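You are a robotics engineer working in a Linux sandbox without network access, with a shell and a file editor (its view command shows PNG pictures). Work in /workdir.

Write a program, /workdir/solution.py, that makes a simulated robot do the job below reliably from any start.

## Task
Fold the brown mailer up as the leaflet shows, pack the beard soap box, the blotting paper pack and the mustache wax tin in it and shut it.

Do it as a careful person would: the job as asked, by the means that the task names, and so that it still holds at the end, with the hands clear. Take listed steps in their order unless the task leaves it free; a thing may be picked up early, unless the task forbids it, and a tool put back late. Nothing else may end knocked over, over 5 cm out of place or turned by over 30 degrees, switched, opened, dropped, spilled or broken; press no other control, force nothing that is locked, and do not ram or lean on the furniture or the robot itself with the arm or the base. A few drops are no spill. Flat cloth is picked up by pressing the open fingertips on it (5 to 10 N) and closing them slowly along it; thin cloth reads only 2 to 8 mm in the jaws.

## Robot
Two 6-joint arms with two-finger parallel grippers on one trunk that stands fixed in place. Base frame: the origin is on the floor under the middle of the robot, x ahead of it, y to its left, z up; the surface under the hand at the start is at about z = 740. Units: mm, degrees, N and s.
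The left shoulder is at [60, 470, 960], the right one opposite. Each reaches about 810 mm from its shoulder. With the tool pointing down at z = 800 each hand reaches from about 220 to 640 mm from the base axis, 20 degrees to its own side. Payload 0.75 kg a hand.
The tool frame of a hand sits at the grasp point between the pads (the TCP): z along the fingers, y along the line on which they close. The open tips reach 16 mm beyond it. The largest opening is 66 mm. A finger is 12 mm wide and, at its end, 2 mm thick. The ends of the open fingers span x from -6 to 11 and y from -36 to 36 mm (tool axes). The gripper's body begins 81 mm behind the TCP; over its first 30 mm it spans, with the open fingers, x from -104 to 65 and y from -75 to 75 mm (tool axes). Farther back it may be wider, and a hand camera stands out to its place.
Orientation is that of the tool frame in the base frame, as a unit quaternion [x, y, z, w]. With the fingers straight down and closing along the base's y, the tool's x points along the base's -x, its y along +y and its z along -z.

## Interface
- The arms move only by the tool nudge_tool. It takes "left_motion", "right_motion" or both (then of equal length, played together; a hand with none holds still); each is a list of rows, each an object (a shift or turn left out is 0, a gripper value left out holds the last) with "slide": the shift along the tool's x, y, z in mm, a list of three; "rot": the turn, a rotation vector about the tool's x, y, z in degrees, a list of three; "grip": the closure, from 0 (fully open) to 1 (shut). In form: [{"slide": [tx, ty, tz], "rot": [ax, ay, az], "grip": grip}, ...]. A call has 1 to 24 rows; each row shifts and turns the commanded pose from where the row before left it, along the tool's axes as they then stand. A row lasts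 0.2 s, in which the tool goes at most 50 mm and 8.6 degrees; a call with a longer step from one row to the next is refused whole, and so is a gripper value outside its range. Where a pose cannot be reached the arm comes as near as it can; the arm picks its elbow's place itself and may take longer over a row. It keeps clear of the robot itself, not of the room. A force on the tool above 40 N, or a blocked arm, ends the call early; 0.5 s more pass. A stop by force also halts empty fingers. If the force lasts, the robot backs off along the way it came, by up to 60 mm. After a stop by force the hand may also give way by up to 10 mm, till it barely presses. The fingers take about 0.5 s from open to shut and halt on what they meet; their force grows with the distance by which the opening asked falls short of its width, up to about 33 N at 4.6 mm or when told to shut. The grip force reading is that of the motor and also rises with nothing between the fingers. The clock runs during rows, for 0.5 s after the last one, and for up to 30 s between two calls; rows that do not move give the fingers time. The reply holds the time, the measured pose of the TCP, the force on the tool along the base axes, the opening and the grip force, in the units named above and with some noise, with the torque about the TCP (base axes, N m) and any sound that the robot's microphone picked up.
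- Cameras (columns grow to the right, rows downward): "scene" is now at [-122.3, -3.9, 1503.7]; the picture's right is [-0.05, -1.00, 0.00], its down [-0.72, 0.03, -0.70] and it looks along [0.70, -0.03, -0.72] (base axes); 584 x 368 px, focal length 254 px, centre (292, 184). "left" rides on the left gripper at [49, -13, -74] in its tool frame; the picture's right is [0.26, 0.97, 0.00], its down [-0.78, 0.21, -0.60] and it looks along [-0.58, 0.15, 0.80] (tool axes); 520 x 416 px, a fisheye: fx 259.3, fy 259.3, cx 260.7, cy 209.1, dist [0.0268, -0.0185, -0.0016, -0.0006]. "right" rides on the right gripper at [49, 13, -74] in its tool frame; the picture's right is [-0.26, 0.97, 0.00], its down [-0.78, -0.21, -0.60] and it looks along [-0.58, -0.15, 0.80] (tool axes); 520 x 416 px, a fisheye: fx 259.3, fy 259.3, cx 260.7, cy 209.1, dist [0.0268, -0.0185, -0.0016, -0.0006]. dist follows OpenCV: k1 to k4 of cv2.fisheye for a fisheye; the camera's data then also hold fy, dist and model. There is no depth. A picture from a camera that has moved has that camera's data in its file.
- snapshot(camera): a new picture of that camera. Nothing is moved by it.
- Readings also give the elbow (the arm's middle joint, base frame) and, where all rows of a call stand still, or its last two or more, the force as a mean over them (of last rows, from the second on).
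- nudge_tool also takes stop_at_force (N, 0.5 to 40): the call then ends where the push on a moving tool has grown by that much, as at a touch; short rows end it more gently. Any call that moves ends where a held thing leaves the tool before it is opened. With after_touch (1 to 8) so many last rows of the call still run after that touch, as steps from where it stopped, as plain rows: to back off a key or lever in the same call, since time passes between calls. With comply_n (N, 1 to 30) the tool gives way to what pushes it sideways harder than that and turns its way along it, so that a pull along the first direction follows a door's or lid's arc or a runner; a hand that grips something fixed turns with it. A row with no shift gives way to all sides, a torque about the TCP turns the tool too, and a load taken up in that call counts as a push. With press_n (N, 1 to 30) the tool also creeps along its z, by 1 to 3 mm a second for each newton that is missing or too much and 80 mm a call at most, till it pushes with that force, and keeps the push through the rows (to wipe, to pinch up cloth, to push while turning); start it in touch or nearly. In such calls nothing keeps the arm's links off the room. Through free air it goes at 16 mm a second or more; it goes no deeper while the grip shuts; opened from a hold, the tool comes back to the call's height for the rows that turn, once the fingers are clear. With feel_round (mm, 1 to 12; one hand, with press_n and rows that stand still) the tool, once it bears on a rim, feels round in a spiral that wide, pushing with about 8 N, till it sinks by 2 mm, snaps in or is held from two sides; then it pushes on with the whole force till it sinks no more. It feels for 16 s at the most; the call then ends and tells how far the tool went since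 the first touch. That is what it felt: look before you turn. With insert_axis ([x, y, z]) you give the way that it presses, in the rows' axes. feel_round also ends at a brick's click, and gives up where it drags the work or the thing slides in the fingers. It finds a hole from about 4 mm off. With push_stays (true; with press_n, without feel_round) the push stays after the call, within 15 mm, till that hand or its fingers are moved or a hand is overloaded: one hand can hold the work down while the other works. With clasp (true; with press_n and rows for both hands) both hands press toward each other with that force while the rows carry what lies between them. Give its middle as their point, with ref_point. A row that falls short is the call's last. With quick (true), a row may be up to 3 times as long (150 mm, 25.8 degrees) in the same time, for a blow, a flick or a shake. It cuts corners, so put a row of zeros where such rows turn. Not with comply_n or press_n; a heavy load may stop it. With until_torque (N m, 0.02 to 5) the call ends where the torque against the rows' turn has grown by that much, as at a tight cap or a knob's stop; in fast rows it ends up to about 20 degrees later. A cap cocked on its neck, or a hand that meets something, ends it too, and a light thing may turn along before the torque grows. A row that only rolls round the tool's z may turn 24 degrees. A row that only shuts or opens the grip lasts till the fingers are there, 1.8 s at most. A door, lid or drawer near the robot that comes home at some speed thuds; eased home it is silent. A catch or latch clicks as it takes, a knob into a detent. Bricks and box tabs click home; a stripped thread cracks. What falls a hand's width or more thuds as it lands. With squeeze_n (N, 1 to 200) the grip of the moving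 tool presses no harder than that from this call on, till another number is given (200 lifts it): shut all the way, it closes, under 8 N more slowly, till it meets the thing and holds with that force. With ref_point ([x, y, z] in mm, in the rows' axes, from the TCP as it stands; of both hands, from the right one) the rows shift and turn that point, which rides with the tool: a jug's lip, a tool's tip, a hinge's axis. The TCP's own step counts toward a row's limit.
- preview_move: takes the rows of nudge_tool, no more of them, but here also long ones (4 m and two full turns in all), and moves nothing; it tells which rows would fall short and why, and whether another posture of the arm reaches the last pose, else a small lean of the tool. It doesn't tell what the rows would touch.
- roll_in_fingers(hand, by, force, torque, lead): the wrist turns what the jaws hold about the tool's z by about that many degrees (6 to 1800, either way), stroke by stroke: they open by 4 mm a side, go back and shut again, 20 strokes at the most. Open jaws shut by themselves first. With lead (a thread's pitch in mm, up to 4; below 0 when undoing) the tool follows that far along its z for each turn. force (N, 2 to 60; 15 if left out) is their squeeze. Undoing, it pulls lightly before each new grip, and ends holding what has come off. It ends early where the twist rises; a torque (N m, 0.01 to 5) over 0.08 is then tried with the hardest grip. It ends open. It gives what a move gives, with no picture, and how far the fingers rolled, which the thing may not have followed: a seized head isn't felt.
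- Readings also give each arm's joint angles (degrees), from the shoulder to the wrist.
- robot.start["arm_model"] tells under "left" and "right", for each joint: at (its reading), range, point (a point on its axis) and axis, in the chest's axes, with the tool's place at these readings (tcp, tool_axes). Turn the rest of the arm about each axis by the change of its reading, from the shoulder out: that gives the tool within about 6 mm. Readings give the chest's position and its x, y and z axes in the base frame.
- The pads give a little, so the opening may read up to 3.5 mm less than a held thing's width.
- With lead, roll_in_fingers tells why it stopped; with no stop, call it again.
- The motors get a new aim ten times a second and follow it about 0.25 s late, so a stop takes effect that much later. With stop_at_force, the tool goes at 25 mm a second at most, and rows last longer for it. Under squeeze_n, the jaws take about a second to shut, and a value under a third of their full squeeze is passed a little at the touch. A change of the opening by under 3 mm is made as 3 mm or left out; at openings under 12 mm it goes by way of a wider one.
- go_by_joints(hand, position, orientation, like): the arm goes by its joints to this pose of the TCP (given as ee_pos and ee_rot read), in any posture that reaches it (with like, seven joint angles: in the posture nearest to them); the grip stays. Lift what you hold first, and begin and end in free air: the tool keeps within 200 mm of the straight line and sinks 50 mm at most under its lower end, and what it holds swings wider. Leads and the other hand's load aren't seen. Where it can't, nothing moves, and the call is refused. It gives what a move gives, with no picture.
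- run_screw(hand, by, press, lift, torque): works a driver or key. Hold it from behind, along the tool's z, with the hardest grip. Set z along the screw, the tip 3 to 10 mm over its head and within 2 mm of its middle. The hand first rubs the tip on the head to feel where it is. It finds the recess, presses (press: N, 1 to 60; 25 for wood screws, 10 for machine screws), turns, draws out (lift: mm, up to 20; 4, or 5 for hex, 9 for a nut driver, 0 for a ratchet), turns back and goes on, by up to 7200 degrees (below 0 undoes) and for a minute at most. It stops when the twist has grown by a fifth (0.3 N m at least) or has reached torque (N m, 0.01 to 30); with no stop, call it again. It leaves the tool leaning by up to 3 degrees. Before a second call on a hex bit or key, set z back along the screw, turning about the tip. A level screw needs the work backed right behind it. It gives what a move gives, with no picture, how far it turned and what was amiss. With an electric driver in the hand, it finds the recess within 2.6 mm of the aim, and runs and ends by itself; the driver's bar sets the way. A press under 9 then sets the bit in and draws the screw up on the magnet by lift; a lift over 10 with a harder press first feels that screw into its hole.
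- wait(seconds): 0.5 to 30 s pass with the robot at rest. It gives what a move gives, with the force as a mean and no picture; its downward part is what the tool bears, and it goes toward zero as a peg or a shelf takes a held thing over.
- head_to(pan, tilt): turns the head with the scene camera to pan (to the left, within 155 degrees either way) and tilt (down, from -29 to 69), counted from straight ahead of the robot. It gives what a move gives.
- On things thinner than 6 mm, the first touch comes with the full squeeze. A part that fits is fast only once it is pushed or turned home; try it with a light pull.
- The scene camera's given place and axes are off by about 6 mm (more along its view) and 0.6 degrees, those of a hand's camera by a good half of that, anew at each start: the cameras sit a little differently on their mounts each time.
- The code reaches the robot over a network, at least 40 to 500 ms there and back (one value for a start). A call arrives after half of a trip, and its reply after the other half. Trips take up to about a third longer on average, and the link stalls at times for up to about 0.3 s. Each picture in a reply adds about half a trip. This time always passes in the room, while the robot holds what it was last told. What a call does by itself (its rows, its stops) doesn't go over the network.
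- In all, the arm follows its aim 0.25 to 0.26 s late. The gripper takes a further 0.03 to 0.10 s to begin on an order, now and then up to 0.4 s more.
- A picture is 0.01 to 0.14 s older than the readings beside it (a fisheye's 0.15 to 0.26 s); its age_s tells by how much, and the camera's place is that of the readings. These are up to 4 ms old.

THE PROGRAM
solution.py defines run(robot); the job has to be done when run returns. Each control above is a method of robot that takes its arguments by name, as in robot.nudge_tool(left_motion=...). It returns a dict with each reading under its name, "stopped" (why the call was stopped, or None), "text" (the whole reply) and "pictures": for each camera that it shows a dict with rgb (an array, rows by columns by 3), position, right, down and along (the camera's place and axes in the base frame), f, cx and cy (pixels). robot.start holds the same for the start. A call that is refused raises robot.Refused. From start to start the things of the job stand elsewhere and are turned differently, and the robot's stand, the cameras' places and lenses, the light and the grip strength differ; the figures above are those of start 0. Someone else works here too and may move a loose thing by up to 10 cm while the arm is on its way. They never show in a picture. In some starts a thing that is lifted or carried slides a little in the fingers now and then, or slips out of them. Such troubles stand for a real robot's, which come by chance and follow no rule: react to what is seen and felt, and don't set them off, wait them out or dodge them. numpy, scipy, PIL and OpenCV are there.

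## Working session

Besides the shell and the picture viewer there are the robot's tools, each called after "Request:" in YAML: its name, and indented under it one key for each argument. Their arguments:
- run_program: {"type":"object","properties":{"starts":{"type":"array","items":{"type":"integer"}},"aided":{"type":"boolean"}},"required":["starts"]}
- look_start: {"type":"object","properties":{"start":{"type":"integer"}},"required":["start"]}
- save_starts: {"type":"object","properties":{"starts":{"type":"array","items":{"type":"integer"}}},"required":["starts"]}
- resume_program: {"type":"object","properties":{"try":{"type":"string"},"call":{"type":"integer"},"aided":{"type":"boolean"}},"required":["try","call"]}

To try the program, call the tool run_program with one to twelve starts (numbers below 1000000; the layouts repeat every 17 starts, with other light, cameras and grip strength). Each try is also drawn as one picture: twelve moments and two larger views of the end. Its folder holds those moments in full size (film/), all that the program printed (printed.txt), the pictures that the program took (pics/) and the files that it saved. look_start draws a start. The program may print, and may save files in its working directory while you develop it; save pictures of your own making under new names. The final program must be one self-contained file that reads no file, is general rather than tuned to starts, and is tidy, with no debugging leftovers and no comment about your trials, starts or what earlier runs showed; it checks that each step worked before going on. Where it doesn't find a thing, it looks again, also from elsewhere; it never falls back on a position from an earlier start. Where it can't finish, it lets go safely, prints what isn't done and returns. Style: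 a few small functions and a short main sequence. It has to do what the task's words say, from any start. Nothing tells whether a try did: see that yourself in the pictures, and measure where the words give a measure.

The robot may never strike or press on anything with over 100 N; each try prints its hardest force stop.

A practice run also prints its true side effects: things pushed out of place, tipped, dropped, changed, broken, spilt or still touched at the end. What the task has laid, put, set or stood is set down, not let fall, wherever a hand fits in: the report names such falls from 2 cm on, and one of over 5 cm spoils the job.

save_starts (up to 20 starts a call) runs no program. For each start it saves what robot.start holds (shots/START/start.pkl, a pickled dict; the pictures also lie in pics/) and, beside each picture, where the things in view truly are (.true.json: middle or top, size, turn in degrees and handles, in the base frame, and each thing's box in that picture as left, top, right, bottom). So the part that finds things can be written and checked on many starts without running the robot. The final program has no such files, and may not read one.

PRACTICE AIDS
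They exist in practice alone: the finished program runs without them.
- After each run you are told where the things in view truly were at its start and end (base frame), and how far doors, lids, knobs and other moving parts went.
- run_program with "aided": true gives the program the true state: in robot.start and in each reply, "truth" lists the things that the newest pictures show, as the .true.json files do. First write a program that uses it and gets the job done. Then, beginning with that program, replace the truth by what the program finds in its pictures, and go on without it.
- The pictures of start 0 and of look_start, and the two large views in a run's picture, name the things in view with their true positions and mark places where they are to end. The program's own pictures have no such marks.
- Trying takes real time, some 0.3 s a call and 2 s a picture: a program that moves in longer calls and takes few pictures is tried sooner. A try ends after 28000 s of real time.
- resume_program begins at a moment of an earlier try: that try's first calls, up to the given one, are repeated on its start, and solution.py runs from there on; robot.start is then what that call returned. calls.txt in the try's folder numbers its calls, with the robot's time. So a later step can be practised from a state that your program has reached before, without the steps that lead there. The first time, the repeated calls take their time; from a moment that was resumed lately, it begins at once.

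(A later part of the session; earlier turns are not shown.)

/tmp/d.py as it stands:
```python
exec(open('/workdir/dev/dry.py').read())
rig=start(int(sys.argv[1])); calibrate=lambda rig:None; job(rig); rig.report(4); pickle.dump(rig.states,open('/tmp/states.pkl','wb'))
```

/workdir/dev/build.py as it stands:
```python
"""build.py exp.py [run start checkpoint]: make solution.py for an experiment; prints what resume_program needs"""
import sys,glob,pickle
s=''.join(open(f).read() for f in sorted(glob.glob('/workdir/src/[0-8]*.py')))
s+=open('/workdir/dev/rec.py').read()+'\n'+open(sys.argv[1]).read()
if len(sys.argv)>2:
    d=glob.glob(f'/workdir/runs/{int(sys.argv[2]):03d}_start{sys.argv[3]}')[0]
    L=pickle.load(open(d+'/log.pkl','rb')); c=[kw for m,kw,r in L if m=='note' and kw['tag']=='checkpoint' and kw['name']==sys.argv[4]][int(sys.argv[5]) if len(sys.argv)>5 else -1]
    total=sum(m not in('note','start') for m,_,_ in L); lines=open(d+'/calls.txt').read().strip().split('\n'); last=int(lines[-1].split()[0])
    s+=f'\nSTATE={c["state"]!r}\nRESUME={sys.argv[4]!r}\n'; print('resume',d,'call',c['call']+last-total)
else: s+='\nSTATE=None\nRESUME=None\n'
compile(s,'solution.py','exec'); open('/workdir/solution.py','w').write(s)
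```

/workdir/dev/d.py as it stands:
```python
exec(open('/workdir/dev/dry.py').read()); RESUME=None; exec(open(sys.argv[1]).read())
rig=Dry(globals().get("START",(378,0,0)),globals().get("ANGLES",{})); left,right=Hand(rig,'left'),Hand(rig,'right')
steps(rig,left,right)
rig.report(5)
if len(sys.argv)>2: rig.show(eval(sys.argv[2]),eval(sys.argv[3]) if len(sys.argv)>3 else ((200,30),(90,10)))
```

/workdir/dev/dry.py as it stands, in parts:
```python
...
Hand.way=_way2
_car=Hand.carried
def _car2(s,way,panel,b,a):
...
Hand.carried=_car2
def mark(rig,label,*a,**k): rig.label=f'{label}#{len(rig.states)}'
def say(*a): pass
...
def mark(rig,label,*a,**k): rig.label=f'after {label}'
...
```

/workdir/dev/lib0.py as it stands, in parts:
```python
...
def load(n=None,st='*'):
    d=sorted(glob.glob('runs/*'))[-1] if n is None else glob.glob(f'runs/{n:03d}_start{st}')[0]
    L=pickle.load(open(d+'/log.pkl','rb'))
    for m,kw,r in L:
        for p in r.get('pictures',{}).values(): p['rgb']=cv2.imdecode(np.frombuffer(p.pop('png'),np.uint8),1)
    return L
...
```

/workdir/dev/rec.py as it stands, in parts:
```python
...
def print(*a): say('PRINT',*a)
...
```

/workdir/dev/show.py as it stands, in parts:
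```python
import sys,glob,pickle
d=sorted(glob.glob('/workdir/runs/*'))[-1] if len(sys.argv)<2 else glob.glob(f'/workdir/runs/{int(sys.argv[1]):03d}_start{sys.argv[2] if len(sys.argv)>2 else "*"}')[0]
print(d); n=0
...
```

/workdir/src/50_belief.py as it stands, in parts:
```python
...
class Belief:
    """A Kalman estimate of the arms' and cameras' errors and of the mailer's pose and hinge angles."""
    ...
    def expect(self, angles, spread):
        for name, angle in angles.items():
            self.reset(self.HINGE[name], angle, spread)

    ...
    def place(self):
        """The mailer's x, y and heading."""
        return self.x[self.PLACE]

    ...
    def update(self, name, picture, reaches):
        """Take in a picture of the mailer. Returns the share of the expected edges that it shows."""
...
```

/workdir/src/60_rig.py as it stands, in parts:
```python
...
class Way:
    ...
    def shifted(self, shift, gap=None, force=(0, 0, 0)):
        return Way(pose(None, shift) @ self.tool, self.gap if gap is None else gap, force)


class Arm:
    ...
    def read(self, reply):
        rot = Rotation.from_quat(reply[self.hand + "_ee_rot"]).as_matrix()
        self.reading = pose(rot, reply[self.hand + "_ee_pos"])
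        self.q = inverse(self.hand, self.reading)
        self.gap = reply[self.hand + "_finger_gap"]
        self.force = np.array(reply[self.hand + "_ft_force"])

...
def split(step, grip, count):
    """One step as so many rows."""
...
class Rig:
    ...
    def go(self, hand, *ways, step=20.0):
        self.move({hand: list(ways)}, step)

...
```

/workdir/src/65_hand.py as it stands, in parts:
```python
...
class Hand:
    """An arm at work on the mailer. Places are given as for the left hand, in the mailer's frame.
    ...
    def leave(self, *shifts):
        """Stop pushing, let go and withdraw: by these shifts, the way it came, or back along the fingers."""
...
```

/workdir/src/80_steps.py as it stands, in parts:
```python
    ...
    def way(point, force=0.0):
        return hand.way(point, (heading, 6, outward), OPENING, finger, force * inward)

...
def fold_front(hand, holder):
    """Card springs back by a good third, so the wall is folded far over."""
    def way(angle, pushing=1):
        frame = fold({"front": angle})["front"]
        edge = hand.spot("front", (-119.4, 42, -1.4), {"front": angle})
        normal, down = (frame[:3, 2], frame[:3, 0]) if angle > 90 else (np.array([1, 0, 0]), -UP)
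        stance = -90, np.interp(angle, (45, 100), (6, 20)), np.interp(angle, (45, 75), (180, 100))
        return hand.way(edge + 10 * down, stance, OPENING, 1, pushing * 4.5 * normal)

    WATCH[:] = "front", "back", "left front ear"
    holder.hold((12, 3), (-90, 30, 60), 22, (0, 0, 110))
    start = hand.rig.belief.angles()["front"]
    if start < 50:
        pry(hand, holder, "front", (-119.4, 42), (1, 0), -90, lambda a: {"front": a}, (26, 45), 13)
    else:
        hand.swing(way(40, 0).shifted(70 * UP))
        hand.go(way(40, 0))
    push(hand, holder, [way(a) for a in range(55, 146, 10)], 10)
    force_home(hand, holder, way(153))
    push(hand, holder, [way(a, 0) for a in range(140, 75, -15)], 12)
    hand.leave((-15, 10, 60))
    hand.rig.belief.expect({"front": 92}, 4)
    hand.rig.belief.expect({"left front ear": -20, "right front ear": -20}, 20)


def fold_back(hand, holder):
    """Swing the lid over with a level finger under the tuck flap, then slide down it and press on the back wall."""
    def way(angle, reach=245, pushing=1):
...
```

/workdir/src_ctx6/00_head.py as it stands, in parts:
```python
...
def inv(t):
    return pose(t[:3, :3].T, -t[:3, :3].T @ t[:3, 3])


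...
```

```bash
cd /workdir; python3 - <<'E'
s=open('/workdir/dev/dry.py').read()
a=s.index("_car=Hand.carried"); b=s.index("def mark(rig,label")
s=s[:a]+s[b:]
open('/workdir/dev/dry.py','w').write(s)
E
time python3 /tmp/d.py 3 > /tmp/o.txt; cat /tmp/o.txt | cut -c1-330
```

```text
 [0-1] l: reach 374 j2 -4 roll 31..31 bend 59..59 twist -78..-78 r: reach 382 j2 -3 roll 31..31 bend 58..58 twist -75..-75
after cal [2-259] l: reach 374 j2 18 roll 15..31 bend 33..65 twist -78..56 r: reach 407 j2 29 roll -30..31 bend 30..60 twist -93..-73
after clear the bench [260-452] l: reach 374 j2 26 roll 31..81 bend 24..59 twist -78..-3 r: reach 496 j2 47 roll 27..49 bend 28..58 twist -75..39
after bring the blank to 312 [453-747] l: reach 451 j2 42 roll 31..56 bend 32..59 twist -78..7 r: reach 519 j2 34 roll -4..31 bend 39..68 twist -75..116
     r:tip-/front 0@602, r:tip+/front 0@597, r:f-/front 3@604, r:f+/front 0@633, l:f+/back 0@700, l:f-/back 0@700, l:f+/lid 0@700, l:f-/lid 0@700, l:rail/lid 0@700, l:motor/lid 0@700, l:wrist/lid 0@700, l:d405/tuck 0@701, l:motor/tuck 0@700, l:wrist/tuck 0@700, l:wrist/Lwing 1@700, l:tip-/back 0@703, l:d405/lid 1@702, l:tip+/bac
after lift the lid [748-932] l: reach 446 j2 39 roll 31..70 bend 21..59 twist -78..13 r: reach 432 j2 38 roll 31..58 bend 27..58 twist -75..10
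after bring the blank to 362 [933-1300] l: reach 467 j2 38 roll -8..31 bend 35..59 twist -78..161 r: reach 538 j2 53 roll 31..36 bend 55..67 twist -75..125
     l:rail/platform 12@1082, l:tip+/front 0@1114, l:f+/front 0@1127, l:eye/other+25 -16@1142, r:rail/other+25 3@1122, l:f-/other+25 -1@1149, r:eye/other+25 -20@1142, l:stalk/other+25 4@1142, r:stalk/other+25 3@1142
after raise the front wall [1301-1598] l: reach 539 j2 63 roll 31..123 bend 41..74 twist -141..-16 r: reach 382 j2 32 roll 31..81 bend 31..58 twist -75..-24
     l:rail/leaflet -9@1401, l:f+/leaflet 12@1401, l:eye/leaflet 14@1401, l:tip+/leaflet 17@1401, l:tip-/leaflet 19@1401, l:tip+/tuck 0@1400, l:tip-/tuck 0@1400, l:f-/tuck 0@1400, l:f-/leaflet 21@1401, l:f+/tuck 0@1400, l:f-/Lwing 0@1401, l:f-/lid 0@1401, l:tip+/lid 0@1464, l:f+/lid 0@1459, l:tip-/lid 0@1465, l:f+/Lwing 0@1460, 
after raise the back wall [1599-2009] l: reach 426 j2 32 roll 16..31 bend 32..59 twist -78..138 r: reach 455 j2 48 roll 31..127 bend 35..58 twist -75..121
     l:tip+/front 0@1673, l:f+/front 0@1854, l:tip-/front 0@1673, l:f-/front 0@1673, r:f-/Rback ear 0@1747, r:tip+/Rback ear 0@1749, r:f+/Rback ear 0@1749, r:tip-/Rback ear 0@1749, r:eye/platform 17@1852, r:f+/Rfront ear 0@1857, r:f-/Rfront ear 0@1858, r:tip+/Rfront ear 0@1859, r:tip-/Rfront ear 0@1859
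after fold in the right ears [2010-2506] l: reach 459 j2 47 roll 31..125 bend 37..68 twist -78..161 r: reach 442 j2 34 roll 15..31 bend 33..58 twist -75..140
     r:tip+/front 0@2084, r:f+/front 0@2084, r:tip-/front 0@2084, r:f-/front 0@2084, l:f+/Lback ear 0@2160, l:tip+/Lback ear 0@2162, l:tip-/Lback ear 0@2162, l:f-/Lback ear 0@2161, l:tip+/Lwing 0@2239, l:f+/Lwing 0@2240, l:tip-/Lwing 0@2240, l:f-/Lwing 0@2241, l:eye/platform 17@2349, l:f-/Lfront ear 0@2354, l:f+/Lfront ear 0@235
after fold in the left ears [2507-2711] l: reach 502 j2 33 roll 4..31 bend 35..63 twist -154..-80 r: reach 442 j2 34 roll 15..31 bend 33..58 twist -71..140
     r:tip+/front 0@2581, r:f+/front 0@2581, r:tip-/front 0@2581, r:f-/front 0@2581, l:tip-/Linner 0@2649, l:f-/Linner 0@2678, l:f+/other+25 2@2682, r:eye/other+25 1@2682, l:tip+/Linner 2@2686
after raised left [2712-2750] l: reach 474 j2 40 roll -0..12 bend 43..53 twist -152..-128 r: reach 442 j2 34 roll 20..20 bend 33..33 twist 131..131
     r:tip+/front 0@2712, r:f+/front 0@2712, r:tip-/front 0@2712, r:f-/front 0@2712, l:tip+/Linner 0@2716, l:f+/Linner 0@2716, l:rail/other+25 -0@2749, r:eye/other+25 -3@2749
after rolled left [2751-2900] l: reach 486 j2 40 roll -0..31 bend 52..66 twist -128..-78 r: reach 442 j2 34 roll 15..31 bend 33..58 twist -75..140
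     l:tip-/Louter 0@2751, l:f-/Louter 0@2751, l:f+/Ltop 0@2751, l:f-/Ltop 0@2751, l:f+/Linner 0@2751, l:f-/Linner 0@2751, l:tip+/Lfront ear 2@2751, l:f+/Lfront ear 2@2751, l:tip-/Lfront ear 0@2751, l:f-/Lfront ear 0@2751, l:f+/Lback ear 3@2751, l:f-/Lback ear 0@2751, l:rail/other+25 -5@2786, r:tip+/front 0@2751, r:f+/front 0@27
after roll the left wall [2901-3041] l: reach 449 j2 27 roll 8..31 bend 47..59 twist -78..137
after seat the left wall [3042-3246] l: reach 426 j2 32 roll 17..31 bend 32..59 twist -74..138 r: reach 518 j2 36 roll 4..30 bend 36..65 twist -151..-77
     l:tip+/front 0@3116, l:f+/front 0@3116, l:tip-/front 0@3116, l:f-/front 0@3116, r:tip+/Rinner 0@3184, r:f+/Rinner 0@3213, r:eye/tuck 2@3217, l:eye/other+25 1@3217, r:f-/other+25 1@3217, r:tip-/Rinner 2@3221
after raised right [3247-3285] l: reach 426 j2 32 roll 22..22 bend 32..32 twist 127..127 r: reach 490 j2 42 roll -0..11 bend 45..54 twist -150..-126
     l:tip+/front 0@3247, l:f+/front 0@3247, l:tip-/front 0@3247, l:f-/front 0@3247, r:tip-/Rinner 0@3251, r:f-/Rinner 0@3251, r:eye/Rwing 1@3285, l:eye/other+25 -3@3284, r:rail/other+25 -3@3284
after rolled right [3286-3435] l: reach 426 j2 32 roll 16..31 bend 32..59 twist -78..138 r: reach 501 j2 42 roll -0..31 bend 54..68 twist -126..-75
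     l:tip+/front 0@3286, l:f+/front 0@3286, l:tip-/front 0@3286, l:f-/front 0@3286, l:eye/other+25 -7@3322, r:tip+/Router 0@3286, r:f+/Router 0@3286, r:f+/Rtop 0@3286, r:f-/Rtop 0@3286, r:f+/Rinner 0@3286, r:f-/Rinner 0@3286, r:tip+/Rfront ear 0@3286, r:f+/Rfront ear 0@3286, r:tip-/Rfront ear 2@3286, r:f-/Rfront ear 2@3286, r:f
after roll the right wall [3436-3576] r: reach 464 j2 29 roll 7..31 bend 48..58 twist -75..139
after seat the right wall [3577-3809] l: reach 553 j2 51 roll -31..31 bend 19..82 twist -118..56
after pack the beard soap box [3810-3991] r: reach 571 j2 54 roll -30..31 bend 21..86 twist -115..-65
after pack the mustache wax tin [3992-4209] l: reach 524 j2 48 roll -31..31 bend 19..72 twist -118..-44
after pack the blotting paper pack [4210-4508] l: reach 427 j2 43 roll 31..163 bend 34..90 twist -112..69 r: reach 382 j2 26 roll 31..85 bend 32..58 twist -75..161
     l:tip+/tuck 4@4336, l:f+/tuck 4@4336, l:tip-/tuck 0@4336, l:f-/tuck 0@4336
after fold the tuck flap [4509-4850] l: reach 418 j2 31 roll 31..104 bend 31..62 twist -78..132 r: reach 487 j2 40 roll 5..31 bend 48..58 twist -75..151
     r:rail/tuck 4@4579, r:tip+/front 0@4587, r:f+/front 0@4587, r:tip-/front 0@4587, r:f-/front 0@4587, l:f+/Lwing 0@4663, l:tip+/Lwing 0@4663, l:tip-/Lwing 0@4663, l:f-/Lwing 0@4663
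after fold the left wing [4851-5192] l: reach 470 j2 37 roll 6..31 bend 45..59 twist -78..150 r: reach 426 j2 32 roll 31..104 bend 29..60 twist -75..134
     l:tip+/front 0@4929, l:f+/front 0@4929, l:tip-/front 0@4929, l:f-/front 0@4929, r:f-/Rwing 0@5005, r:tip+/Rwing 0@5005, r:f+/Rwing 0@5005, r:tip-/Rwing 0@5005, l:rail/tuck 4@5119
after fold the right wing [5193-5516] l: reach 541 j2 31 roll 10..31 bend 29..71 twist -78..137 r: reach 382 j2 26 roll 31..85 bend 32..58 twist -75..161
     l:tip+/tuck 0@5332, l:f+/tuck 1@5354, l:tip-/lid 0@5340, l:f-/lid 1@5340, l:f-/tuck 2@5340, l:f+/lid 4@5355
real	1m28.919s
user	1m28.959s
sys	0m0.144s
```

```bash
cd /workdir; python3 - <<'E'
s=open('/workdir/src/80_steps.py').read()
s=s.replace('''    hand.leave((-15, 10, 60))
    hand.rig.belief.expect({"front": 92}, 4)
    hand.rig.belief.expect({"left front ear": -20, "right front ear": -20}, 20)
''','''    hand.leave((-15, 10, 60))
    hand.rig.belief.expect({"front": 92}, 4)
    hand.rig.belief.expect({"left front ear": -20, "right front ear": -20}, 20)
    if hand.rig.belief.place()[0] > 345:
        holder.go(holder.arm.way.shifted((-30, 0, 0), force=(-5, 0, -14)), step=5)
        hand.rig.belief.x[Belief.PLACE] -= 30, 0, 0
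''').replace('''"""Card springs back by a good third, so the wall is folded far over."""''','''"""Card springs back by a good third, so the wall is folded far over. The blank is then drawn nearer."""''')
open('/workdir/src/80_steps.py','w').write(s)
E
echo "VERBOSE=False" > dev/full.py; python3 dev/build.py dev/full.py
cat > dev/sum.py <<'E'
"""sum.py run [start] [-v]: the true state after each step"""
import sys,glob,pickle,numpy as np
sh=lambda k:k.replace('left ','L').replace('right ','R').replace('front ear','fe').replace('back ear','be').replace('outer','o').replace('inner','i').replace('top','t').replace('wing','w').replace('front','F').replace('back','B')
for d in sorted(glob.glob(f'/workdir/runs/{int(sys.argv[1]):03d}_start{sys.argv[2] if len(sys.argv)>2 else "*"}')):
    L=pickle.load(open(d+'/log.pkl','rb')); s=int(d.split('start')[1]); out=[]; last={}; clicks=0
    for m,kw,r in L:
        if m!='note': continue
        if kw['tag']=='state':
            a=kw['angles']; ch=' '.join(f'{sh(k)}{v:.0f}' for k,v in a.items() if abs(v-last.get(k,0))>2.5); last.update({k:v for k,v in a.items() if abs(v-last.get(k,0))>2.5})
            b=kw['box']; lab=kw['label']; w=lab.split()
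            if 'pack' in lab:
                t=kw['things'].get(lab[9:]); p=np.linalg.inv(b)@[*t['centre'],1]; ch+=f' ({p[0]:.0f},{p[1]:.0f},{p[2]:.0f})'+(f" tilt{t['tilt']}" if t['tilt']>3 else '')
            if 'bring' in lab: ch+=f' ({b[0,3]:.0f},{b[1,3]:.0f},{np.degrees(np.arctan2(b[1,0],b[0,0])):.0f})'
            if kw['clicks']>clicks: ch+=f" c{kw['clicks']-clicks}"; clicks=kw['clicks']
            out.append(f"{w[0]}: {ch}" if ch else w[0])
        if kw['tag']=='say' and kw['text'].startswith(('PRINT','ERR','view')): out.append('**'+kw['text'][:150]+'**')
    print(f'{s} (L{s%17}):',' | '.join(out))
E
```

```text
(no output)
```

Request:
run_program:
  starts: [17,19,37,22,27]
  aided: true

```text
start 17: the program ran to its end; ended at 444 s after 325 calls; force stops 0; side effects: none; picture: runs/044_start17/film.png
truly, at the start (base frame, mm): brown mailer middle [321.0, 63.0, 741.0], turned -73.0 degrees; beard soap box middle [294.0, 372.0, 750.0], turned -165.0 degrees; brown mailer inside top [324.0, 64.0, 743.0], turned -73.0 degrees; blotting paper pack middle [563.0, 300.0, 749.0], turned 128.0 degrees; mustache wax tin middle [278.0, -213.0, 749.0], turned -14.0 degrees; brown mailer left back ear middle [369.0, 198.0, 741.0], turned to 0.0 degrees (shut 90.0, open 0.0); brown mailer left lid wing middle [456.0, 215.0, 741.0], turned to 0.0 degrees (shut 90.0, open 0.0); brown mailer left inner wall middle [263.0, 249.0, 741.0], turned to 0.0 degrees (shut 90.0, open 0.0); brown mailer left wall top middle [273.0, 216.0, 741.0], turned to 0.0 degrees (shut 90.0, open 0.0); brown mailer left outer wall middle [284.0, 182.0, 741.0], turned to -0.0 degrees (shut 90.0, open 0.0); brown mailer right front ear middle [272.0,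 -72.0, 741.0], turned to -0.0 degrees (shut 90.0, open 0.0); brown mailer front wall middle [237.0, 37.0, 741.0], turned to 0.0 degrees (shut 90.0, open 0.0); brown mailer right outer wall middle [358.0, -56.0, 741.0], turned to -0.0 degrees (shut 90.0, open 0.0); brown mailer back wall middle [405.0, 89.0, 741.0], turned to -0.0 degrees (shut 90.0, open 0.0); brown mailer lid middle [487.0, 115.0, 741.0], turned to -0.0 degrees (shut 90.0, open 0.0); brown mailer right wall top middle [368.0, -90.0, 741.0], turned to 0.0 degrees (shut 90.0, open 0.0)
truly, at the end (base frame, mm): brown mailer middle [326.0, 22.0, 742.0], turned -54.0 degrees; beard soap box middle [294.0, 372.0, 750.0], turned -165.0 degrees; brown mailer inside top [329.0, 25.0, 744.0], turned -54.0 degrees; blotting paper pack middle [592.0, 357.0, 749.0], turned 125.0 degrees; mustache wax tin middle [302.0, -365.0, 749.0], turned -40.0 degrees; brown mailer left lid wing middle [404.0, 211.0, 742.0], turned to 0.1 degrees (shut 90.0, open 0.0); brown mailer left back ear middle [327.0, 166.0, 742.0], turned to 0.1 degrees (shut 90.0, open 0.0); brown mailer right front ear middle [324.0, -122.0, 743.0], turned to -0.0 degrees (shut 90.0, open 0.0); brown mailer right inner wall middle [441.0, -134.0, 743.0], turned to -0.0 degrees (shut 90.0, open 0.0); brown mailer right wall top middle [420.0, -106.0, 742.0], turned to 0.2 degrees (shut 90.0, open 0.0); brown mailer left wall top middle [231.0, 151.0, 742.0], turned to -0.0 degrees (shut 90.0, open 0.0); brown mailer left outer wall middle [251.0, 123.0, 742.0], turned to 0.2 degrees (shut 90.0, open 0.0); brown mailer left inner wall middle [210.0, 179.0, 743.0], turned to -0.0 degrees (shut 90.0, open 0.0); brown mailer right outer wall middle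 [400.0, -78.0, 742.0], turned to 0.3 degrees (shut 90.0, open 0.0); brown mailer lid middle [466.0, 126.0, 742.0], turned to 0.1 degrees (shut 90.0, open 0.0); brown mailer back wall middle [396.0, 75.0, 742.0], turned to 0.4 degrees (shut 90.0, open 0.0)
truly, parts that move: brown mailer left back ear turns from 90 (shut) to 0 (open) degrees: 0 at the start, 0 to 0.1 on the way, 0.1 at the end; brown mailer left lid wing turns from 90 (shut) to 0 (open) degrees: 0 at the start, 0 to 0.2 on the way, 0.1 at the end; brown mailer left inner wall turns from 90 (shut) to 0 (open) degrees: 0 at the start, 0 to 0 on the way, -0 at the end; brown mailer left wall top turns from 90 (shut) to 0 (open) degrees: 0 at the start, 0 to 0 on the way, -0 at the end; brown mailer left outer wall turns from 90 (shut) to 0 (open) degrees: -0 at the start, -0 to 0.3 on the way, 0.2 at the end; brown mailer right front ear turns from 90 (shut) to 0 (open) degrees: -0 at the start, -0 to -0 on the way, -0 at the end; brown mailer front wall turns from 90 (shut) to 0 (open) degrees: 0 at the start, 0 to 0.8 on the way, 0.7 at the end; brown mailer right outer wall turns from 90 (shut) to 0 (open) degrees: -0 at the start, -0 to 0.5 on the way, 0.3 at the end

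start 19: the program ran to its end; ended at 456 s after 304 calls; force stops 0; side effects: none; picture: runs/044_start19/film.png
truly, at the start (base frame, mm): brown mailer middle [304.0, 24.0, 741.0], turned -53.0 degrees; beard soap box middle [506.0, 433.0, 750.0], turned -14.0 degrees; brown mailer inside top [307.0, 26.0, 743.0], turned -53.0 degrees; blotting paper pack middle [417.0, 326.0, 749.0], turned 148.0 degrees; mustache wax tin middle [507.0, -234.0, 749.0], turned -134.0 degrees; brown mailer right front ear middle [303.0, -120.0, 741.0], turned to -0.0 degrees (shut 90.0, open 0.0); brown mailer front wall middle [234.0, -29.0, 741.0], turned to 0.0 degrees (shut 90.0, open 0.0); brown mailer right outer wall middle [379.0, -76.0, 741.0], turned to -0.0 degrees (shut 90.0, open 0.0); brown mailer right wall top middle [400.0, -104.0, 741.0], turned to 0.0 degrees (shut 90.0, open 0.0); brown mailer right inner wall middle [420.0, -132.0, 741.0], turned to 0.0 degrees (shut 90.0, open 0.0); brown mailer right back ear middle [442.0, -16.0, 741.0], turned to 0.0 degrees (shut 90.0, open 0.0); brown mailer back wall middle [375.0, 77.0, 741.0], turned to -0.0 degrees (shut 90.0, open 0.0); brown mailer left front ear middle [166.0, 64.0, 741.0], turned to -0.0 degrees (shut 90.0, open 0.0); brown mailer left outer wall middle [229.0, 124.0, 741.0], turned to -0.0 degrees (shut 90.0, open 0.0); brown mailer left wall top middle [208.0, 152.0, 741.0], turned to 0.0 degrees (shut 90.0, open 0.0); brown mailer left back ear middle [305.0, 168.0, 741.0], turned to 0.0 degrees (shut 90.0, open 0.0)
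truly, at the end (base frame, mm): brown mailer middle [321.0, 15.0, 741.0], turned -50.0 degrees; beard soap box middle [506.0, 433.0, 750.0], turned -14.0 degrees; brown mailer inside top [324.0, 18.0, 743.0], turned -50.0 degrees; blotting paper pack middle [426.0, 363.0, 749.0], turned 154.0 degrees; mustache wax tin middle [508.0, -367.0, 749.0], turned -150.0 degrees; brown mailer left lid wing middle [389.0, 207.0, 742.0], turned to 0.1 degrees (shut 90.0, open 0.0); brown mailer left back ear middle [315.0, 159.0, 742.0], turned to 0.1 degrees (shut 90.0, open 0.0); brown mailer right front ear middle [328.0, -129.0, 742.0], turned to -0.0 degrees (shut 90.0, open 0.0); brown mailer right inner wall middle [445.0, -135.0, 742.0], turned to -0.0 degrees (shut 90.0, open 0.0); brown mailer right wall top middle [423.0, -108.0, 742.0], turned to 0.1 degrees (shut 90.0, open 0.0); brown mailer right outer wall middle [401.0, -81.0, 742.0], turned to 0.3 degrees (shut 90.0, open 0.0); brown mailer lid middle [456.0, 126.0, 742.0], turned to 0.0 degrees (shut 90.0, open 0.0); brown mailer left wall top middle [220.0, 138.0, 742.0], turned to -0.0 degrees (shut 90.0, open 0.0); brown mailer left outer wall middle [242.0, 111.0, 742.0], turned to 0.2 degrees (shut 90.0, open 0.0); brown mailer back wall middle [389.0, 71.0, 741.0], turned to -0.0 degrees (shut 90.0, open 0.0); brown mailer left inner wall middle [198.0, 165.0, 742.0], turned to -0.0 degrees (shut 90.0, open 0.0)
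truly, parts that move: brown mailer right front ear turns from 90 (shut) to 0 (open) degrees: -0 at the start, -0 to -0 on the way, -0 at the end; brown mailer front wall turns from 90 (shut) to 0 (open) degrees: 0 at the start, -0.1 to 0.5 on the way, 0.4 at the end; brown mailer right outer wall turns from 90 (shut) to 0 (open) degrees: -0 at the start, -0 to 0.4 on the way, 0.3 at the end; brown mailer right wall top turns from 90 (shut) to 0 (open) degrees: 0 at the start, 0 to 0.2 on the way, 0.1 at the end; brown mailer right inner wall turns from 90 (shut) to 0 (open) degrees: 0 at the start, 0 to 0 on the way, -0 at the end; brown mailer right back ear turns from 90 (shut) to 0 (open) degrees: 0 at the start, 0 to 0.1 on the way, 0.1 at the end; brown mailer back wall turns from 90 (shut) to 0 (open) degrees: -0 at the start, -0 to 0.1 on the way, -0 at the end; brown mailer left front ear turns from 90 (shut) to 0 (open) degrees: -0 at the start, -0 to 1.2 on the way, 1.1 at the end

start 37: the program ran to its end; ended at 440 s after 287 calls; force stops 0; side effects: none; picture: runs/044_start37/film.png
truly, at the start (base frame, mm): brown mailer middle [262.0, 169.0, 741.0], turned -58.0 degrees; beard soap box middle [298.0, 400.0, 750.0], turned 59.0 degrees; brown mailer inside top [265.0, 172.0, 743.0], turned -58.0 degrees; blotting paper pack middle [432.0, 460.0, 749.0], turned 112.0 degrees; mustache wax tin middle [362.0, -213.0, 749.0], turned -57.0 degrees; brown mailer right front ear middle [249.0, 26.0, 741.0], turned to -0.0 degrees (shut 90.0, open 0.0); brown mailer right outer wall middle [328.0, 63.0, 741.0], turned to -0.0 degrees (shut 90.0, open 0.0); brown mailer right wall top middle [346.0, 34.0, 741.0], turned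 to 0.0 degrees (shut 90.0, open 0.0); brown mailer right inner wall middle [364.0, 5.0, 741.0], turned to 0.0 degrees (shut 90.0, open 0.0); brown mailer front wall middle [187.0, 123.0, 741.0], turned to 0.0 degrees (shut 90.0, open 0.0); brown mailer right back ear middle [396.0, 118.0, 741.0], turned to 0.0 degrees (shut 90.0, open 0.0); brown mailer left lid wing middle [355.0, 351.0, 741.0], turned to 0.0 degrees (shut 90.0, open 0.0); brown mailer back wall middle [337.0, 216.0, 741.0], turned to -0.0 degrees (shut 90.0, open 0.0); brown mailer tuck flap middle [480.0, 305.0, 741.0], turned to -0.0 degrees (shut 90.0, open 0.0); brown mailer lid middle [410.0, 262.0, 741.0], turned to -0.0 degrees (shut 90.0, open 0.0); brown mailer left back ear middle [275.0, 313.0, 741.0], turned to 0.0 degrees (shut 90.0, open 0.0)
truly, at the end (base frame, mm): brown mailer middle [317.0, 29.0, 741.0], turned -51.0 degrees; beard soap box middle [326.0, 443.0, 750.0], turned 59.0 degrees; brown mailer inside top [320.0, 31.0, 743.0], turned -51.0 degrees; blotting paper pack middle [432.0, 460.0, 749.0], turned 112.0 degrees; mustache wax tin middle [364.0, -367.0, 749.0], turned -78.0 degrees; brown mailer left lid wing middle [387.0, 221.0, 742.0], turned to 0.1 degrees (shut 90.0, open 0.0); brown mailer left back ear middle [312.0, 173.0, 742.0], turned to 0.1 degrees (shut 90.0, open 0.0); brown mailer right front ear middle [322.0, -115.0, 742.0], turned to -0.0 degrees (shut 90.0, open 0.0); brown mailer right inner wall middle [440.0, -122.0, 742.0], turned to -0.0 degrees (shut 90.0, open 0.0); brown mailer right wall top middle [418.0, -95.0, 742.0], turned to 0.2 degrees (shut 90.0, open 0.0); brown mailer lid middle [453.0, 139.0, 742.0], turned to 0.0 degrees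 (shut 90.0, open 0.0); brown mailer left outer wall middle [239.0, 126.0, 742.0], turned to 0.2 degrees (shut 90.0, open 0.0); brown mailer left wall top middle [217.0, 153.0, 742.0], turned to -0.0 degrees (shut 90.0, open 0.0); brown mailer back wall middle [386.0, 84.0, 741.0], turned to 0.0 degrees (shut 90.0, open 0.0); brown mailer right outer wall middle [396.0, -68.0, 742.0], turned to 0.3 degrees (shut 90.0, open 0.0); brown mailer left inner wall middle [195.0, 180.0, 742.0], turned to -0.0 degrees (shut 90.0, open 0.0)
truly, parts that move: brown mailer right front ear turns from 90 (shut) to 0 (open) degrees: -0 at the start, -0 to -0 on the way, -0 at the end; brown mailer right outer wall turns from 90 (shut) to 0 (open) degrees: -0 at the start, -0 to 0.3 on the way, 0.3 at the end; brown mailer right wall top turns from 90 (shut) to 0 (open) degrees: 0 at the start, 0 to 0.3 on the way, 0.2 at the end; brown mailer right inner wall turns from 90 (shut) to 0 (open) degrees: 0 at the start, 0 to 0 on the way, -0 at the end; brown mailer front wall turns from 90 (shut) to 0 (open) degrees: 0 at the start, 0 to 0.5 on the way, 0.4 at the end; brown mailer right back ear turns from 90 (shut) to 0 (open) degrees: 0 at the start, 0 to 0.1 on the way, 0.1 at the end; brown mailer left lid wing turns from 90 (shut) to 0 (open) degrees: 0 at the start, 0 to 0.1 on the way, 0.1 at the end; brown mailer back wall turns from 90 (shut) to 0 (open) degrees: -0 at the start, -0 to 0.1 on the way, 0 at the end

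start 22: the program ran to its end; ended at 294 s after 167 calls; force stops 0; side effects: none; picture: runs/044_start22/film.png
truly, at the start (base frame, mm): brown mailer middle [286.0, -6.0, 741.0], turned -73.0 degrees; beard soap box middle [555.0, 399.0, 750.0], turned 2.0 degrees; brown mailer inside top [290.0, -5.0, 743.0], turned -73.0 degrees; blotting paper pack middle [320.0, 297.0, 749.0], turned 103.0 degrees; mustache wax tin middle [311.0, -330.0, 749.0], turned -166.0 degrees; brown mailer left lid wing middle [422.0, 146.0, 741.0], turned to 0.0 degrees (shut 90.0, open 0.0); brown mailer left back ear middle [335.0, 130.0, 741.0], turned to 0.0 degrees (shut 90.0, open 0.0); brown mailer right outer wall middle [323.0, -125.0, 741.0], turned to -0.0 degrees (shut 90.0, open 0.0); brown mailer left inner wall middle [229.0, 180.0, 741.0], turned to 0.0 degrees (shut 90.0, open 0.0); brown mailer right front ear middle [237.0, -141.0, 741.0], turned to -0.0 degrees (shut 90.0, open 0.0); brown mailer front wall middle [202.0, -31.0, 741.0], turned to 0.0 degrees (shut 90.0, open 0.0); brown mailer right wall top middle [333.0, -159.0, 741.0], turned to 0.0 degrees (shut 90.0, open 0.0); brown mailer left wall top middle [239.0, 147.0, 741.0], turned to 0.0 degrees (shut 90.0, open 0.0); brown mailer right back ear middle [403.0, -90.0, 741.0], turned to 0.0 degrees (shut 90.0, open 0.0); brown mailer right inner wall middle [343.0, -191.0, 741.0], turned to 0.0 degrees (shut 90.0, open 0.0); brown mailer back wall middle [370.0, 20.0, 741.0], turned to -0.0 degrees (shut 90.0, open 0.0)
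truly, at the end (base frame, mm): brown mailer middle [286.0, -6.0, 741.0], turned -73.0 degrees; beard soap box middle [555.0, 399.0, 750.0], turned 2.0 degrees; brown mailer inside top [290.0, -5.0, 743.0], turned -73.0 degrees; blotting paper pack middle [324.0, 362.0, 749.0], turned 115.0 degrees; mustache wax tin middle [252.0, -267.0, 749.0], turned -163.0 degrees; brown mailer right inner wall middle [343.0, -191.0, 741.0], turned to 0.0 degrees (shut 90.0, open 0.0); brown mailer right wall top middle [333.0, -159.0, 741.0], turned to 0.0 degrees (shut 90.0, open 0.0); brown mailer right outer wall middle [323.0, -125.0, 741.0], turned to -0.0 degrees (shut 90.0, open 0.0); brown mailer left back ear middle [335.0, 130.0, 741.0], turned to 0.0 degrees (shut 90.0, open 0.0); brown mailer left lid wing middle [422.0, 146.0, 741.0], turned to 0.0 degrees (shut 90.0, open 0.0); brown mailer left inner wall middle [229.0, 180.0, 741.0], turned to 0.0 degrees (shut 90.0, open 0.0); brown mailer left wall top middle [239.0, 147.0, 741.0], turned to 0.0 degrees (shut 90.0, open 0.0); brown mailer right back ear middle [403.0, -90.0, 741.0], turned to 0.0 degrees (shut 90.0, open 0.0); brown mailer right front ear middle [237.0, -141.0, 741.0], turned to -0.0 degrees (shut 90.0, open 0.0); brown mailer left outer wall middle [250.0, 114.0, 741.0], turned to -0.0 degrees (shut 90.0, open 0.0); brown mailer right lid wing middle [484.0, -55.0, 741.0], turned to 0.0 degrees (shut 90.0, open 0.0)
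truly, parts that move: brown mailer left lid wing turns from 90 (shut) to 0 (open) degrees: 0 at the start, 0 to 0 on the way, 0 at the end; brown mailer left back ear turns from 90 (shut) to 0 (open) degrees: 0 at the start, 0 to 0 on the way, 0 at the end; brown mailer right outer wall turns from 90 (shut) to 0 (open) degrees: -0 at the start, -0 to -0 on the way, -0 at the end; brown mailer left inner wall turns from 90 (shut) to 0 (open) degrees: 0 at the start, 0 to 0 on the way, 0 at the end; brown mailer right front ear turns from 90 (shut) to 0 (open) degrees: -0 at the start, -0 to -0 on the way, -0 at the end; brown mailer front wall turns from 90 (shut) to 0 (open) degrees: 0 at the start, 0 to 0 on the way, 0 at the end; brown mailer right wall top turns from 90 (shut) to 0 (open) degrees: 0 at the start, 0 to 0 on the way, 0 at the end; brown mailer left wall top turns from 90 (shut) to 0 (open) degrees: 0 at the start, 0 to 0 on the way, 0 at the end

start 27: the program ran to its end; ended at 559 s after 342 calls; force stops 0; side effects: none; picture: runs/044_start27/film.png
truly, at the start (base frame, mm): brown mailer middle [353.0, 145.0, 741.0], turned -125.0 degrees; beard soap box middle [329.0, 353.0, 750.0], turned 88.0 degrees; brown mailer inside top [356.0, 143.0, 743.0], turned -125.0 degrees; blotting paper pack middle [505.0, 416.0, 749.0], turned 64.0 degrees; mustache wax tin middle [425.0, -329.0, 749.0], turned 79.0 degrees; brown mailer left front ear middle [347.0, 289.0, 741.0], turned to -0.0 degrees (shut 90.0, open 0.0); brown mailer right wall top middle [262.0, 13.0, 741.0], turned to 0.0 degrees (shut 90.0, open 0.0); brown mailer right inner wall middle [243.0, -15.0, 741.0], turned to 0.0 degrees (shut 90.0,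 open 0.0); brown mailer right outer wall middle [282.0, 42.0, 741.0], turned to -0.0 degrees (shut 90.0, open 0.0); brown mailer right back ear middle [359.0, 1.0, 741.0], turned to 0.0 degrees (shut 90.0, open 0.0); brown mailer left inner wall middle [463.0, 305.0, 741.0], turned to 0.0 degrees (shut 90.0, open 0.0); brown mailer left wall top middle [444.0, 277.0, 741.0], turned to 0.0 degrees (shut 90.0, open 0.0); brown mailer left outer wall middle [424.0, 248.0, 741.0], turned to -0.0 degrees (shut 90.0, open 0.0); brown mailer right front ear middle [217.0, 99.0, 741.0], turned to -0.0 degrees (shut 90.0, open 0.0); brown mailer right lid wing middle [437.0, -41.0, 741.0], turned to 0.0 degrees (shut 90.0, open 0.0); brown mailer back wall middle [426.0, 95.0, 741.0], turned to -0.0 degrees (shut 90.0, open 0.0)
truly, at the end (base frame, mm): brown mailer middle [325.0, -23.0, 742.0], turned -130.0 degrees; beard soap box middle [308.0, 366.0, 750.0], turned 89.0 degrees; brown mailer inside top [328.0, -26.0, 743.0], turned -130.0 degrees; blotting paper pack middle [505.0, 416.0, 749.0], turned 64.0 degrees; mustache wax tin middle [426.0, -365.0, 749.0], turned 74.0 degrees; brown mailer right lid wing middle [390.0, -217.0, 742.0], turned to 0.1 degrees (shut 90.0, open 0.0); brown mailer right back ear middle [317.0, -167.0, 742.0], turned to 0.1 degrees (shut 90.0, open 0.0); brown mailer left front ear middle [333.0, 120.0, 742.0], turned to 0.0 degrees (shut 90.0, open 0.0); brown mailer lid middle [458.0, -136.0, 742.0], turned to 0.0 degrees (shut 90.0, open 0.0); brown mailer left inner wall middle [451.0, 125.0, 742.0], turned to -0.0 degrees (shut 90.0, open 0.0); brown mailer back wall middle [392.0, -80.0, 741.0], turned to 0.0 degrees (shut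 90.0, open 0.0); brown mailer right outer wall middle [244.0, -119.0, 742.0], turned to 0.2 degrees (shut 90.0, open 0.0); brown mailer right wall top middle [222.0, -145.0, 742.0], turned to -0.0 degrees (shut 90.0, open 0.0); brown mailer left wall top middle [428.0, 99.0, 742.0], turned to 0.3 degrees (shut 90.0, open 0.0); brown mailer right inner wall middle [200.0, -171.0, 742.0], turned to -0.0 degrees (shut 90.0, open 0.0); brown mailer left outer wall middle [406.0, 72.0, 742.0], turned to 0.3 degrees (shut 90.0, open 0.0)
truly, parts that move: brown mailer left front ear turns from 90 (shut) to 0 (open) degrees: -0 at the start, -0 to -0 on the way, 0 at the end; brown mailer right wall top turns from 90 (shut) to 0 (open) degrees: 0 at the start, 0 to 0 on the way, -0 at the end; brown mailer right inner wall turns from 90 (shut) to 0 (open) degrees: 0 at the start, 0 to 0 on the way, -0 at the end; brown mailer right outer wall turns from 90 (shut) to 0 (open) degrees: -0 at the start, -0 to 0.3 on the way, 0.2 at the end; brown mailer right back ear turns from 90 (shut) to 0 (open) degrees: 0 at the start, 0 to 0.1 on the way, 0.1 at the end; brown mailer left inner wall turns from 90 (shut) to 0 (open) degrees: 0 at the start, 0 to 0 on the way, -0 at the end; brown mailer left wall top turns from 90 (shut) to 0 (open) degrees: 0 at the start, 0 to 0.5 on the way, 0.3 at the end; brown mailer left outer wall turns from 90 (shut) to 0 (open) degrees: -0 at the start, -0 to 0.3 on the way, 0.3 at the end
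```

```bash
cd /workdir; python3 dev/sum.py 44
```

```text
17 (L0): cal | **PRINT clear the bench: the blotting paper pack is not where it was** | clear | clear | bring:  (328,26,30) | bring:  (321,20,35) | lift | lift | lift | **ERR ['main:1710', 'job:1569', 'fold_up:1542', 'achieve:1527'] Unfinished('could not lift the lid')**
19 (L2): cal | clear | bring:  (318,18,39) | lift | lift | lift | **ERR ['main:1710', 'job:1569', 'fold_up:1542', 'achieve:1527'] Unfinished('could not lift the lid')**
22 (L5): cal | **PRINT clear the bench: the mustache wax tin is not where it was** | clear | **PRINT clear the bench: a move was stopped: out of reach** | clear | **PRINT clear the bench: no hand gets at the blotting paper pack** | clear | **PRINT clear the bench: a move was stopped: out of reach** | clear | **PRINT clear the bench: a move was stopped: out of reach** | clear | **ERR ['main:1710', 'job:1568', 'achieve:1527'] Unfinished('could not clear the bench')**
27 (L10): cal | clear | bring:  (329,-2,-40) | bring:  (321,-20,-40) | lift | lift | lift | **ERR ['main:1710', 'job:1569', 'fold_up:1542', 'achieve:1527'] Unfinished('could not lift the lid')**
37 (L3): cal | **PRINT clear the bench: the beard soap box is not where it was** | clear | clear | bring:  (312,28,40) | lift | lift | lift | **ERR ['main:1710', 'job:1569', 'fold_up:1542', 'achieve:1527'] Unfinished('could not lift the lid')**
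```

```bash
cd /workdir && ls && wc -l src/* dev/*.py && python3 dev/sum.py 44 | head -80
```

```text
dev
pics
runs
shots
solution.py
src
src_ctx6
start0
    73 src/00_head.py
    60 src/10_kin.py
   106 src/30_model.py
   157 src/40_vision.py
   157 src/50_belief.py
    56 src/55_things.py
   218 src/60_rig.py
   100 src/65_hand.py
    43 src/70_setup.py
   362 src/80_steps.py
   171 src/85_pack.py
    71 src/88_main.py
    11 dev/build.py
    14 dev/cal1.py
    38 dev/cal2.py
    14 dev/cal3.py
    23 dev/cal4.py
    19 dev/cal5.py
     5 dev/d.py
   206 dev/dry.py
    14 dev/e1.py
     8 dev/e10.py
    24 dev/e11.py
     7 dev/e12.py
     6 dev/e13.py
     6 dev/e14.py
    43 dev/e15.py
     7 dev/e16.py
     7 dev/e17.py
    16 dev/e18.py
    11 dev/e19.py
    22 dev/e2.py
     6 dev/e20.py
     6 dev/e21.py
    21 dev/e3.py
    14 dev/e4.py
     9 dev/e5.py
    19 dev/e6.py
    11 dev/e7.py
     6 dev/e8.py
    13 dev/e9.py
    40 dev/e_cal.py
    50 dev/fing.py
     1 dev/full.py
    31 dev/geo.py
    31 dev/kin.py
    35 dev/lib.py
    53 dev/lib0.py
    69 dev/mosaic.py
    12 dev/moves.py
   136 dev/rec.py
    15 dev/series.py
     6 dev/show.py
    17 dev/sum.py
    20 dev/view.py
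  2696 total
17 (L0): cal | **PRINT clear the bench: the blotting paper pack is not where it was** | clear | clear | bring:  (328,26,30) | bring:  (321,20,35) | lift | lift | lift | **ERR ['main:1710', 'job:1569', 'fold_up:1542', 'achieve:1527'] Unfinished('could not lift the lid')**
19 (L2): cal | clear | bring:  (318,18,39) | lift | lift | lift | **ERR ['main:1710', 'job:1569', 'fold_up:1542', 'achieve:1527'] Unfinished('could not lift the lid')**
22 (L5): cal | **PRINT clear the bench: the mustache wax tin is not where it was** | clear | **PRINT clear the bench: a move was stopped: out of reach** | clear | **PRINT clear the bench: no hand gets at the blotting paper pack** | clear | **PRINT clear the bench: a move was stopped: out of reach** | clear | **PRINT clear the bench: a move was stopped: out of reach** | clear | **ERR ['main:1710', 'job:1568', 'achieve:1527'] Unfinished('could not clear the bench')**
27 (L10): cal | clear | bring:  (329,-2,-40) | bring:  (321,-20,-40) | lift | lift | lift | **ERR ['main:1710', 'job:1569', 'fold_up:1542', 'achieve:1527'] Unfinished('could not lift the lid')**
37 (L3): cal | **PRINT clear the bench: the beard soap box is not where it was** | clear | clear | bring:  (312,28,40) | lift | lift | lift | **ERR ['main:1710', 'job:1569', 'fold_up:1542', 'achieve:1527'] Unfinished('could not lift the lid')**
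```

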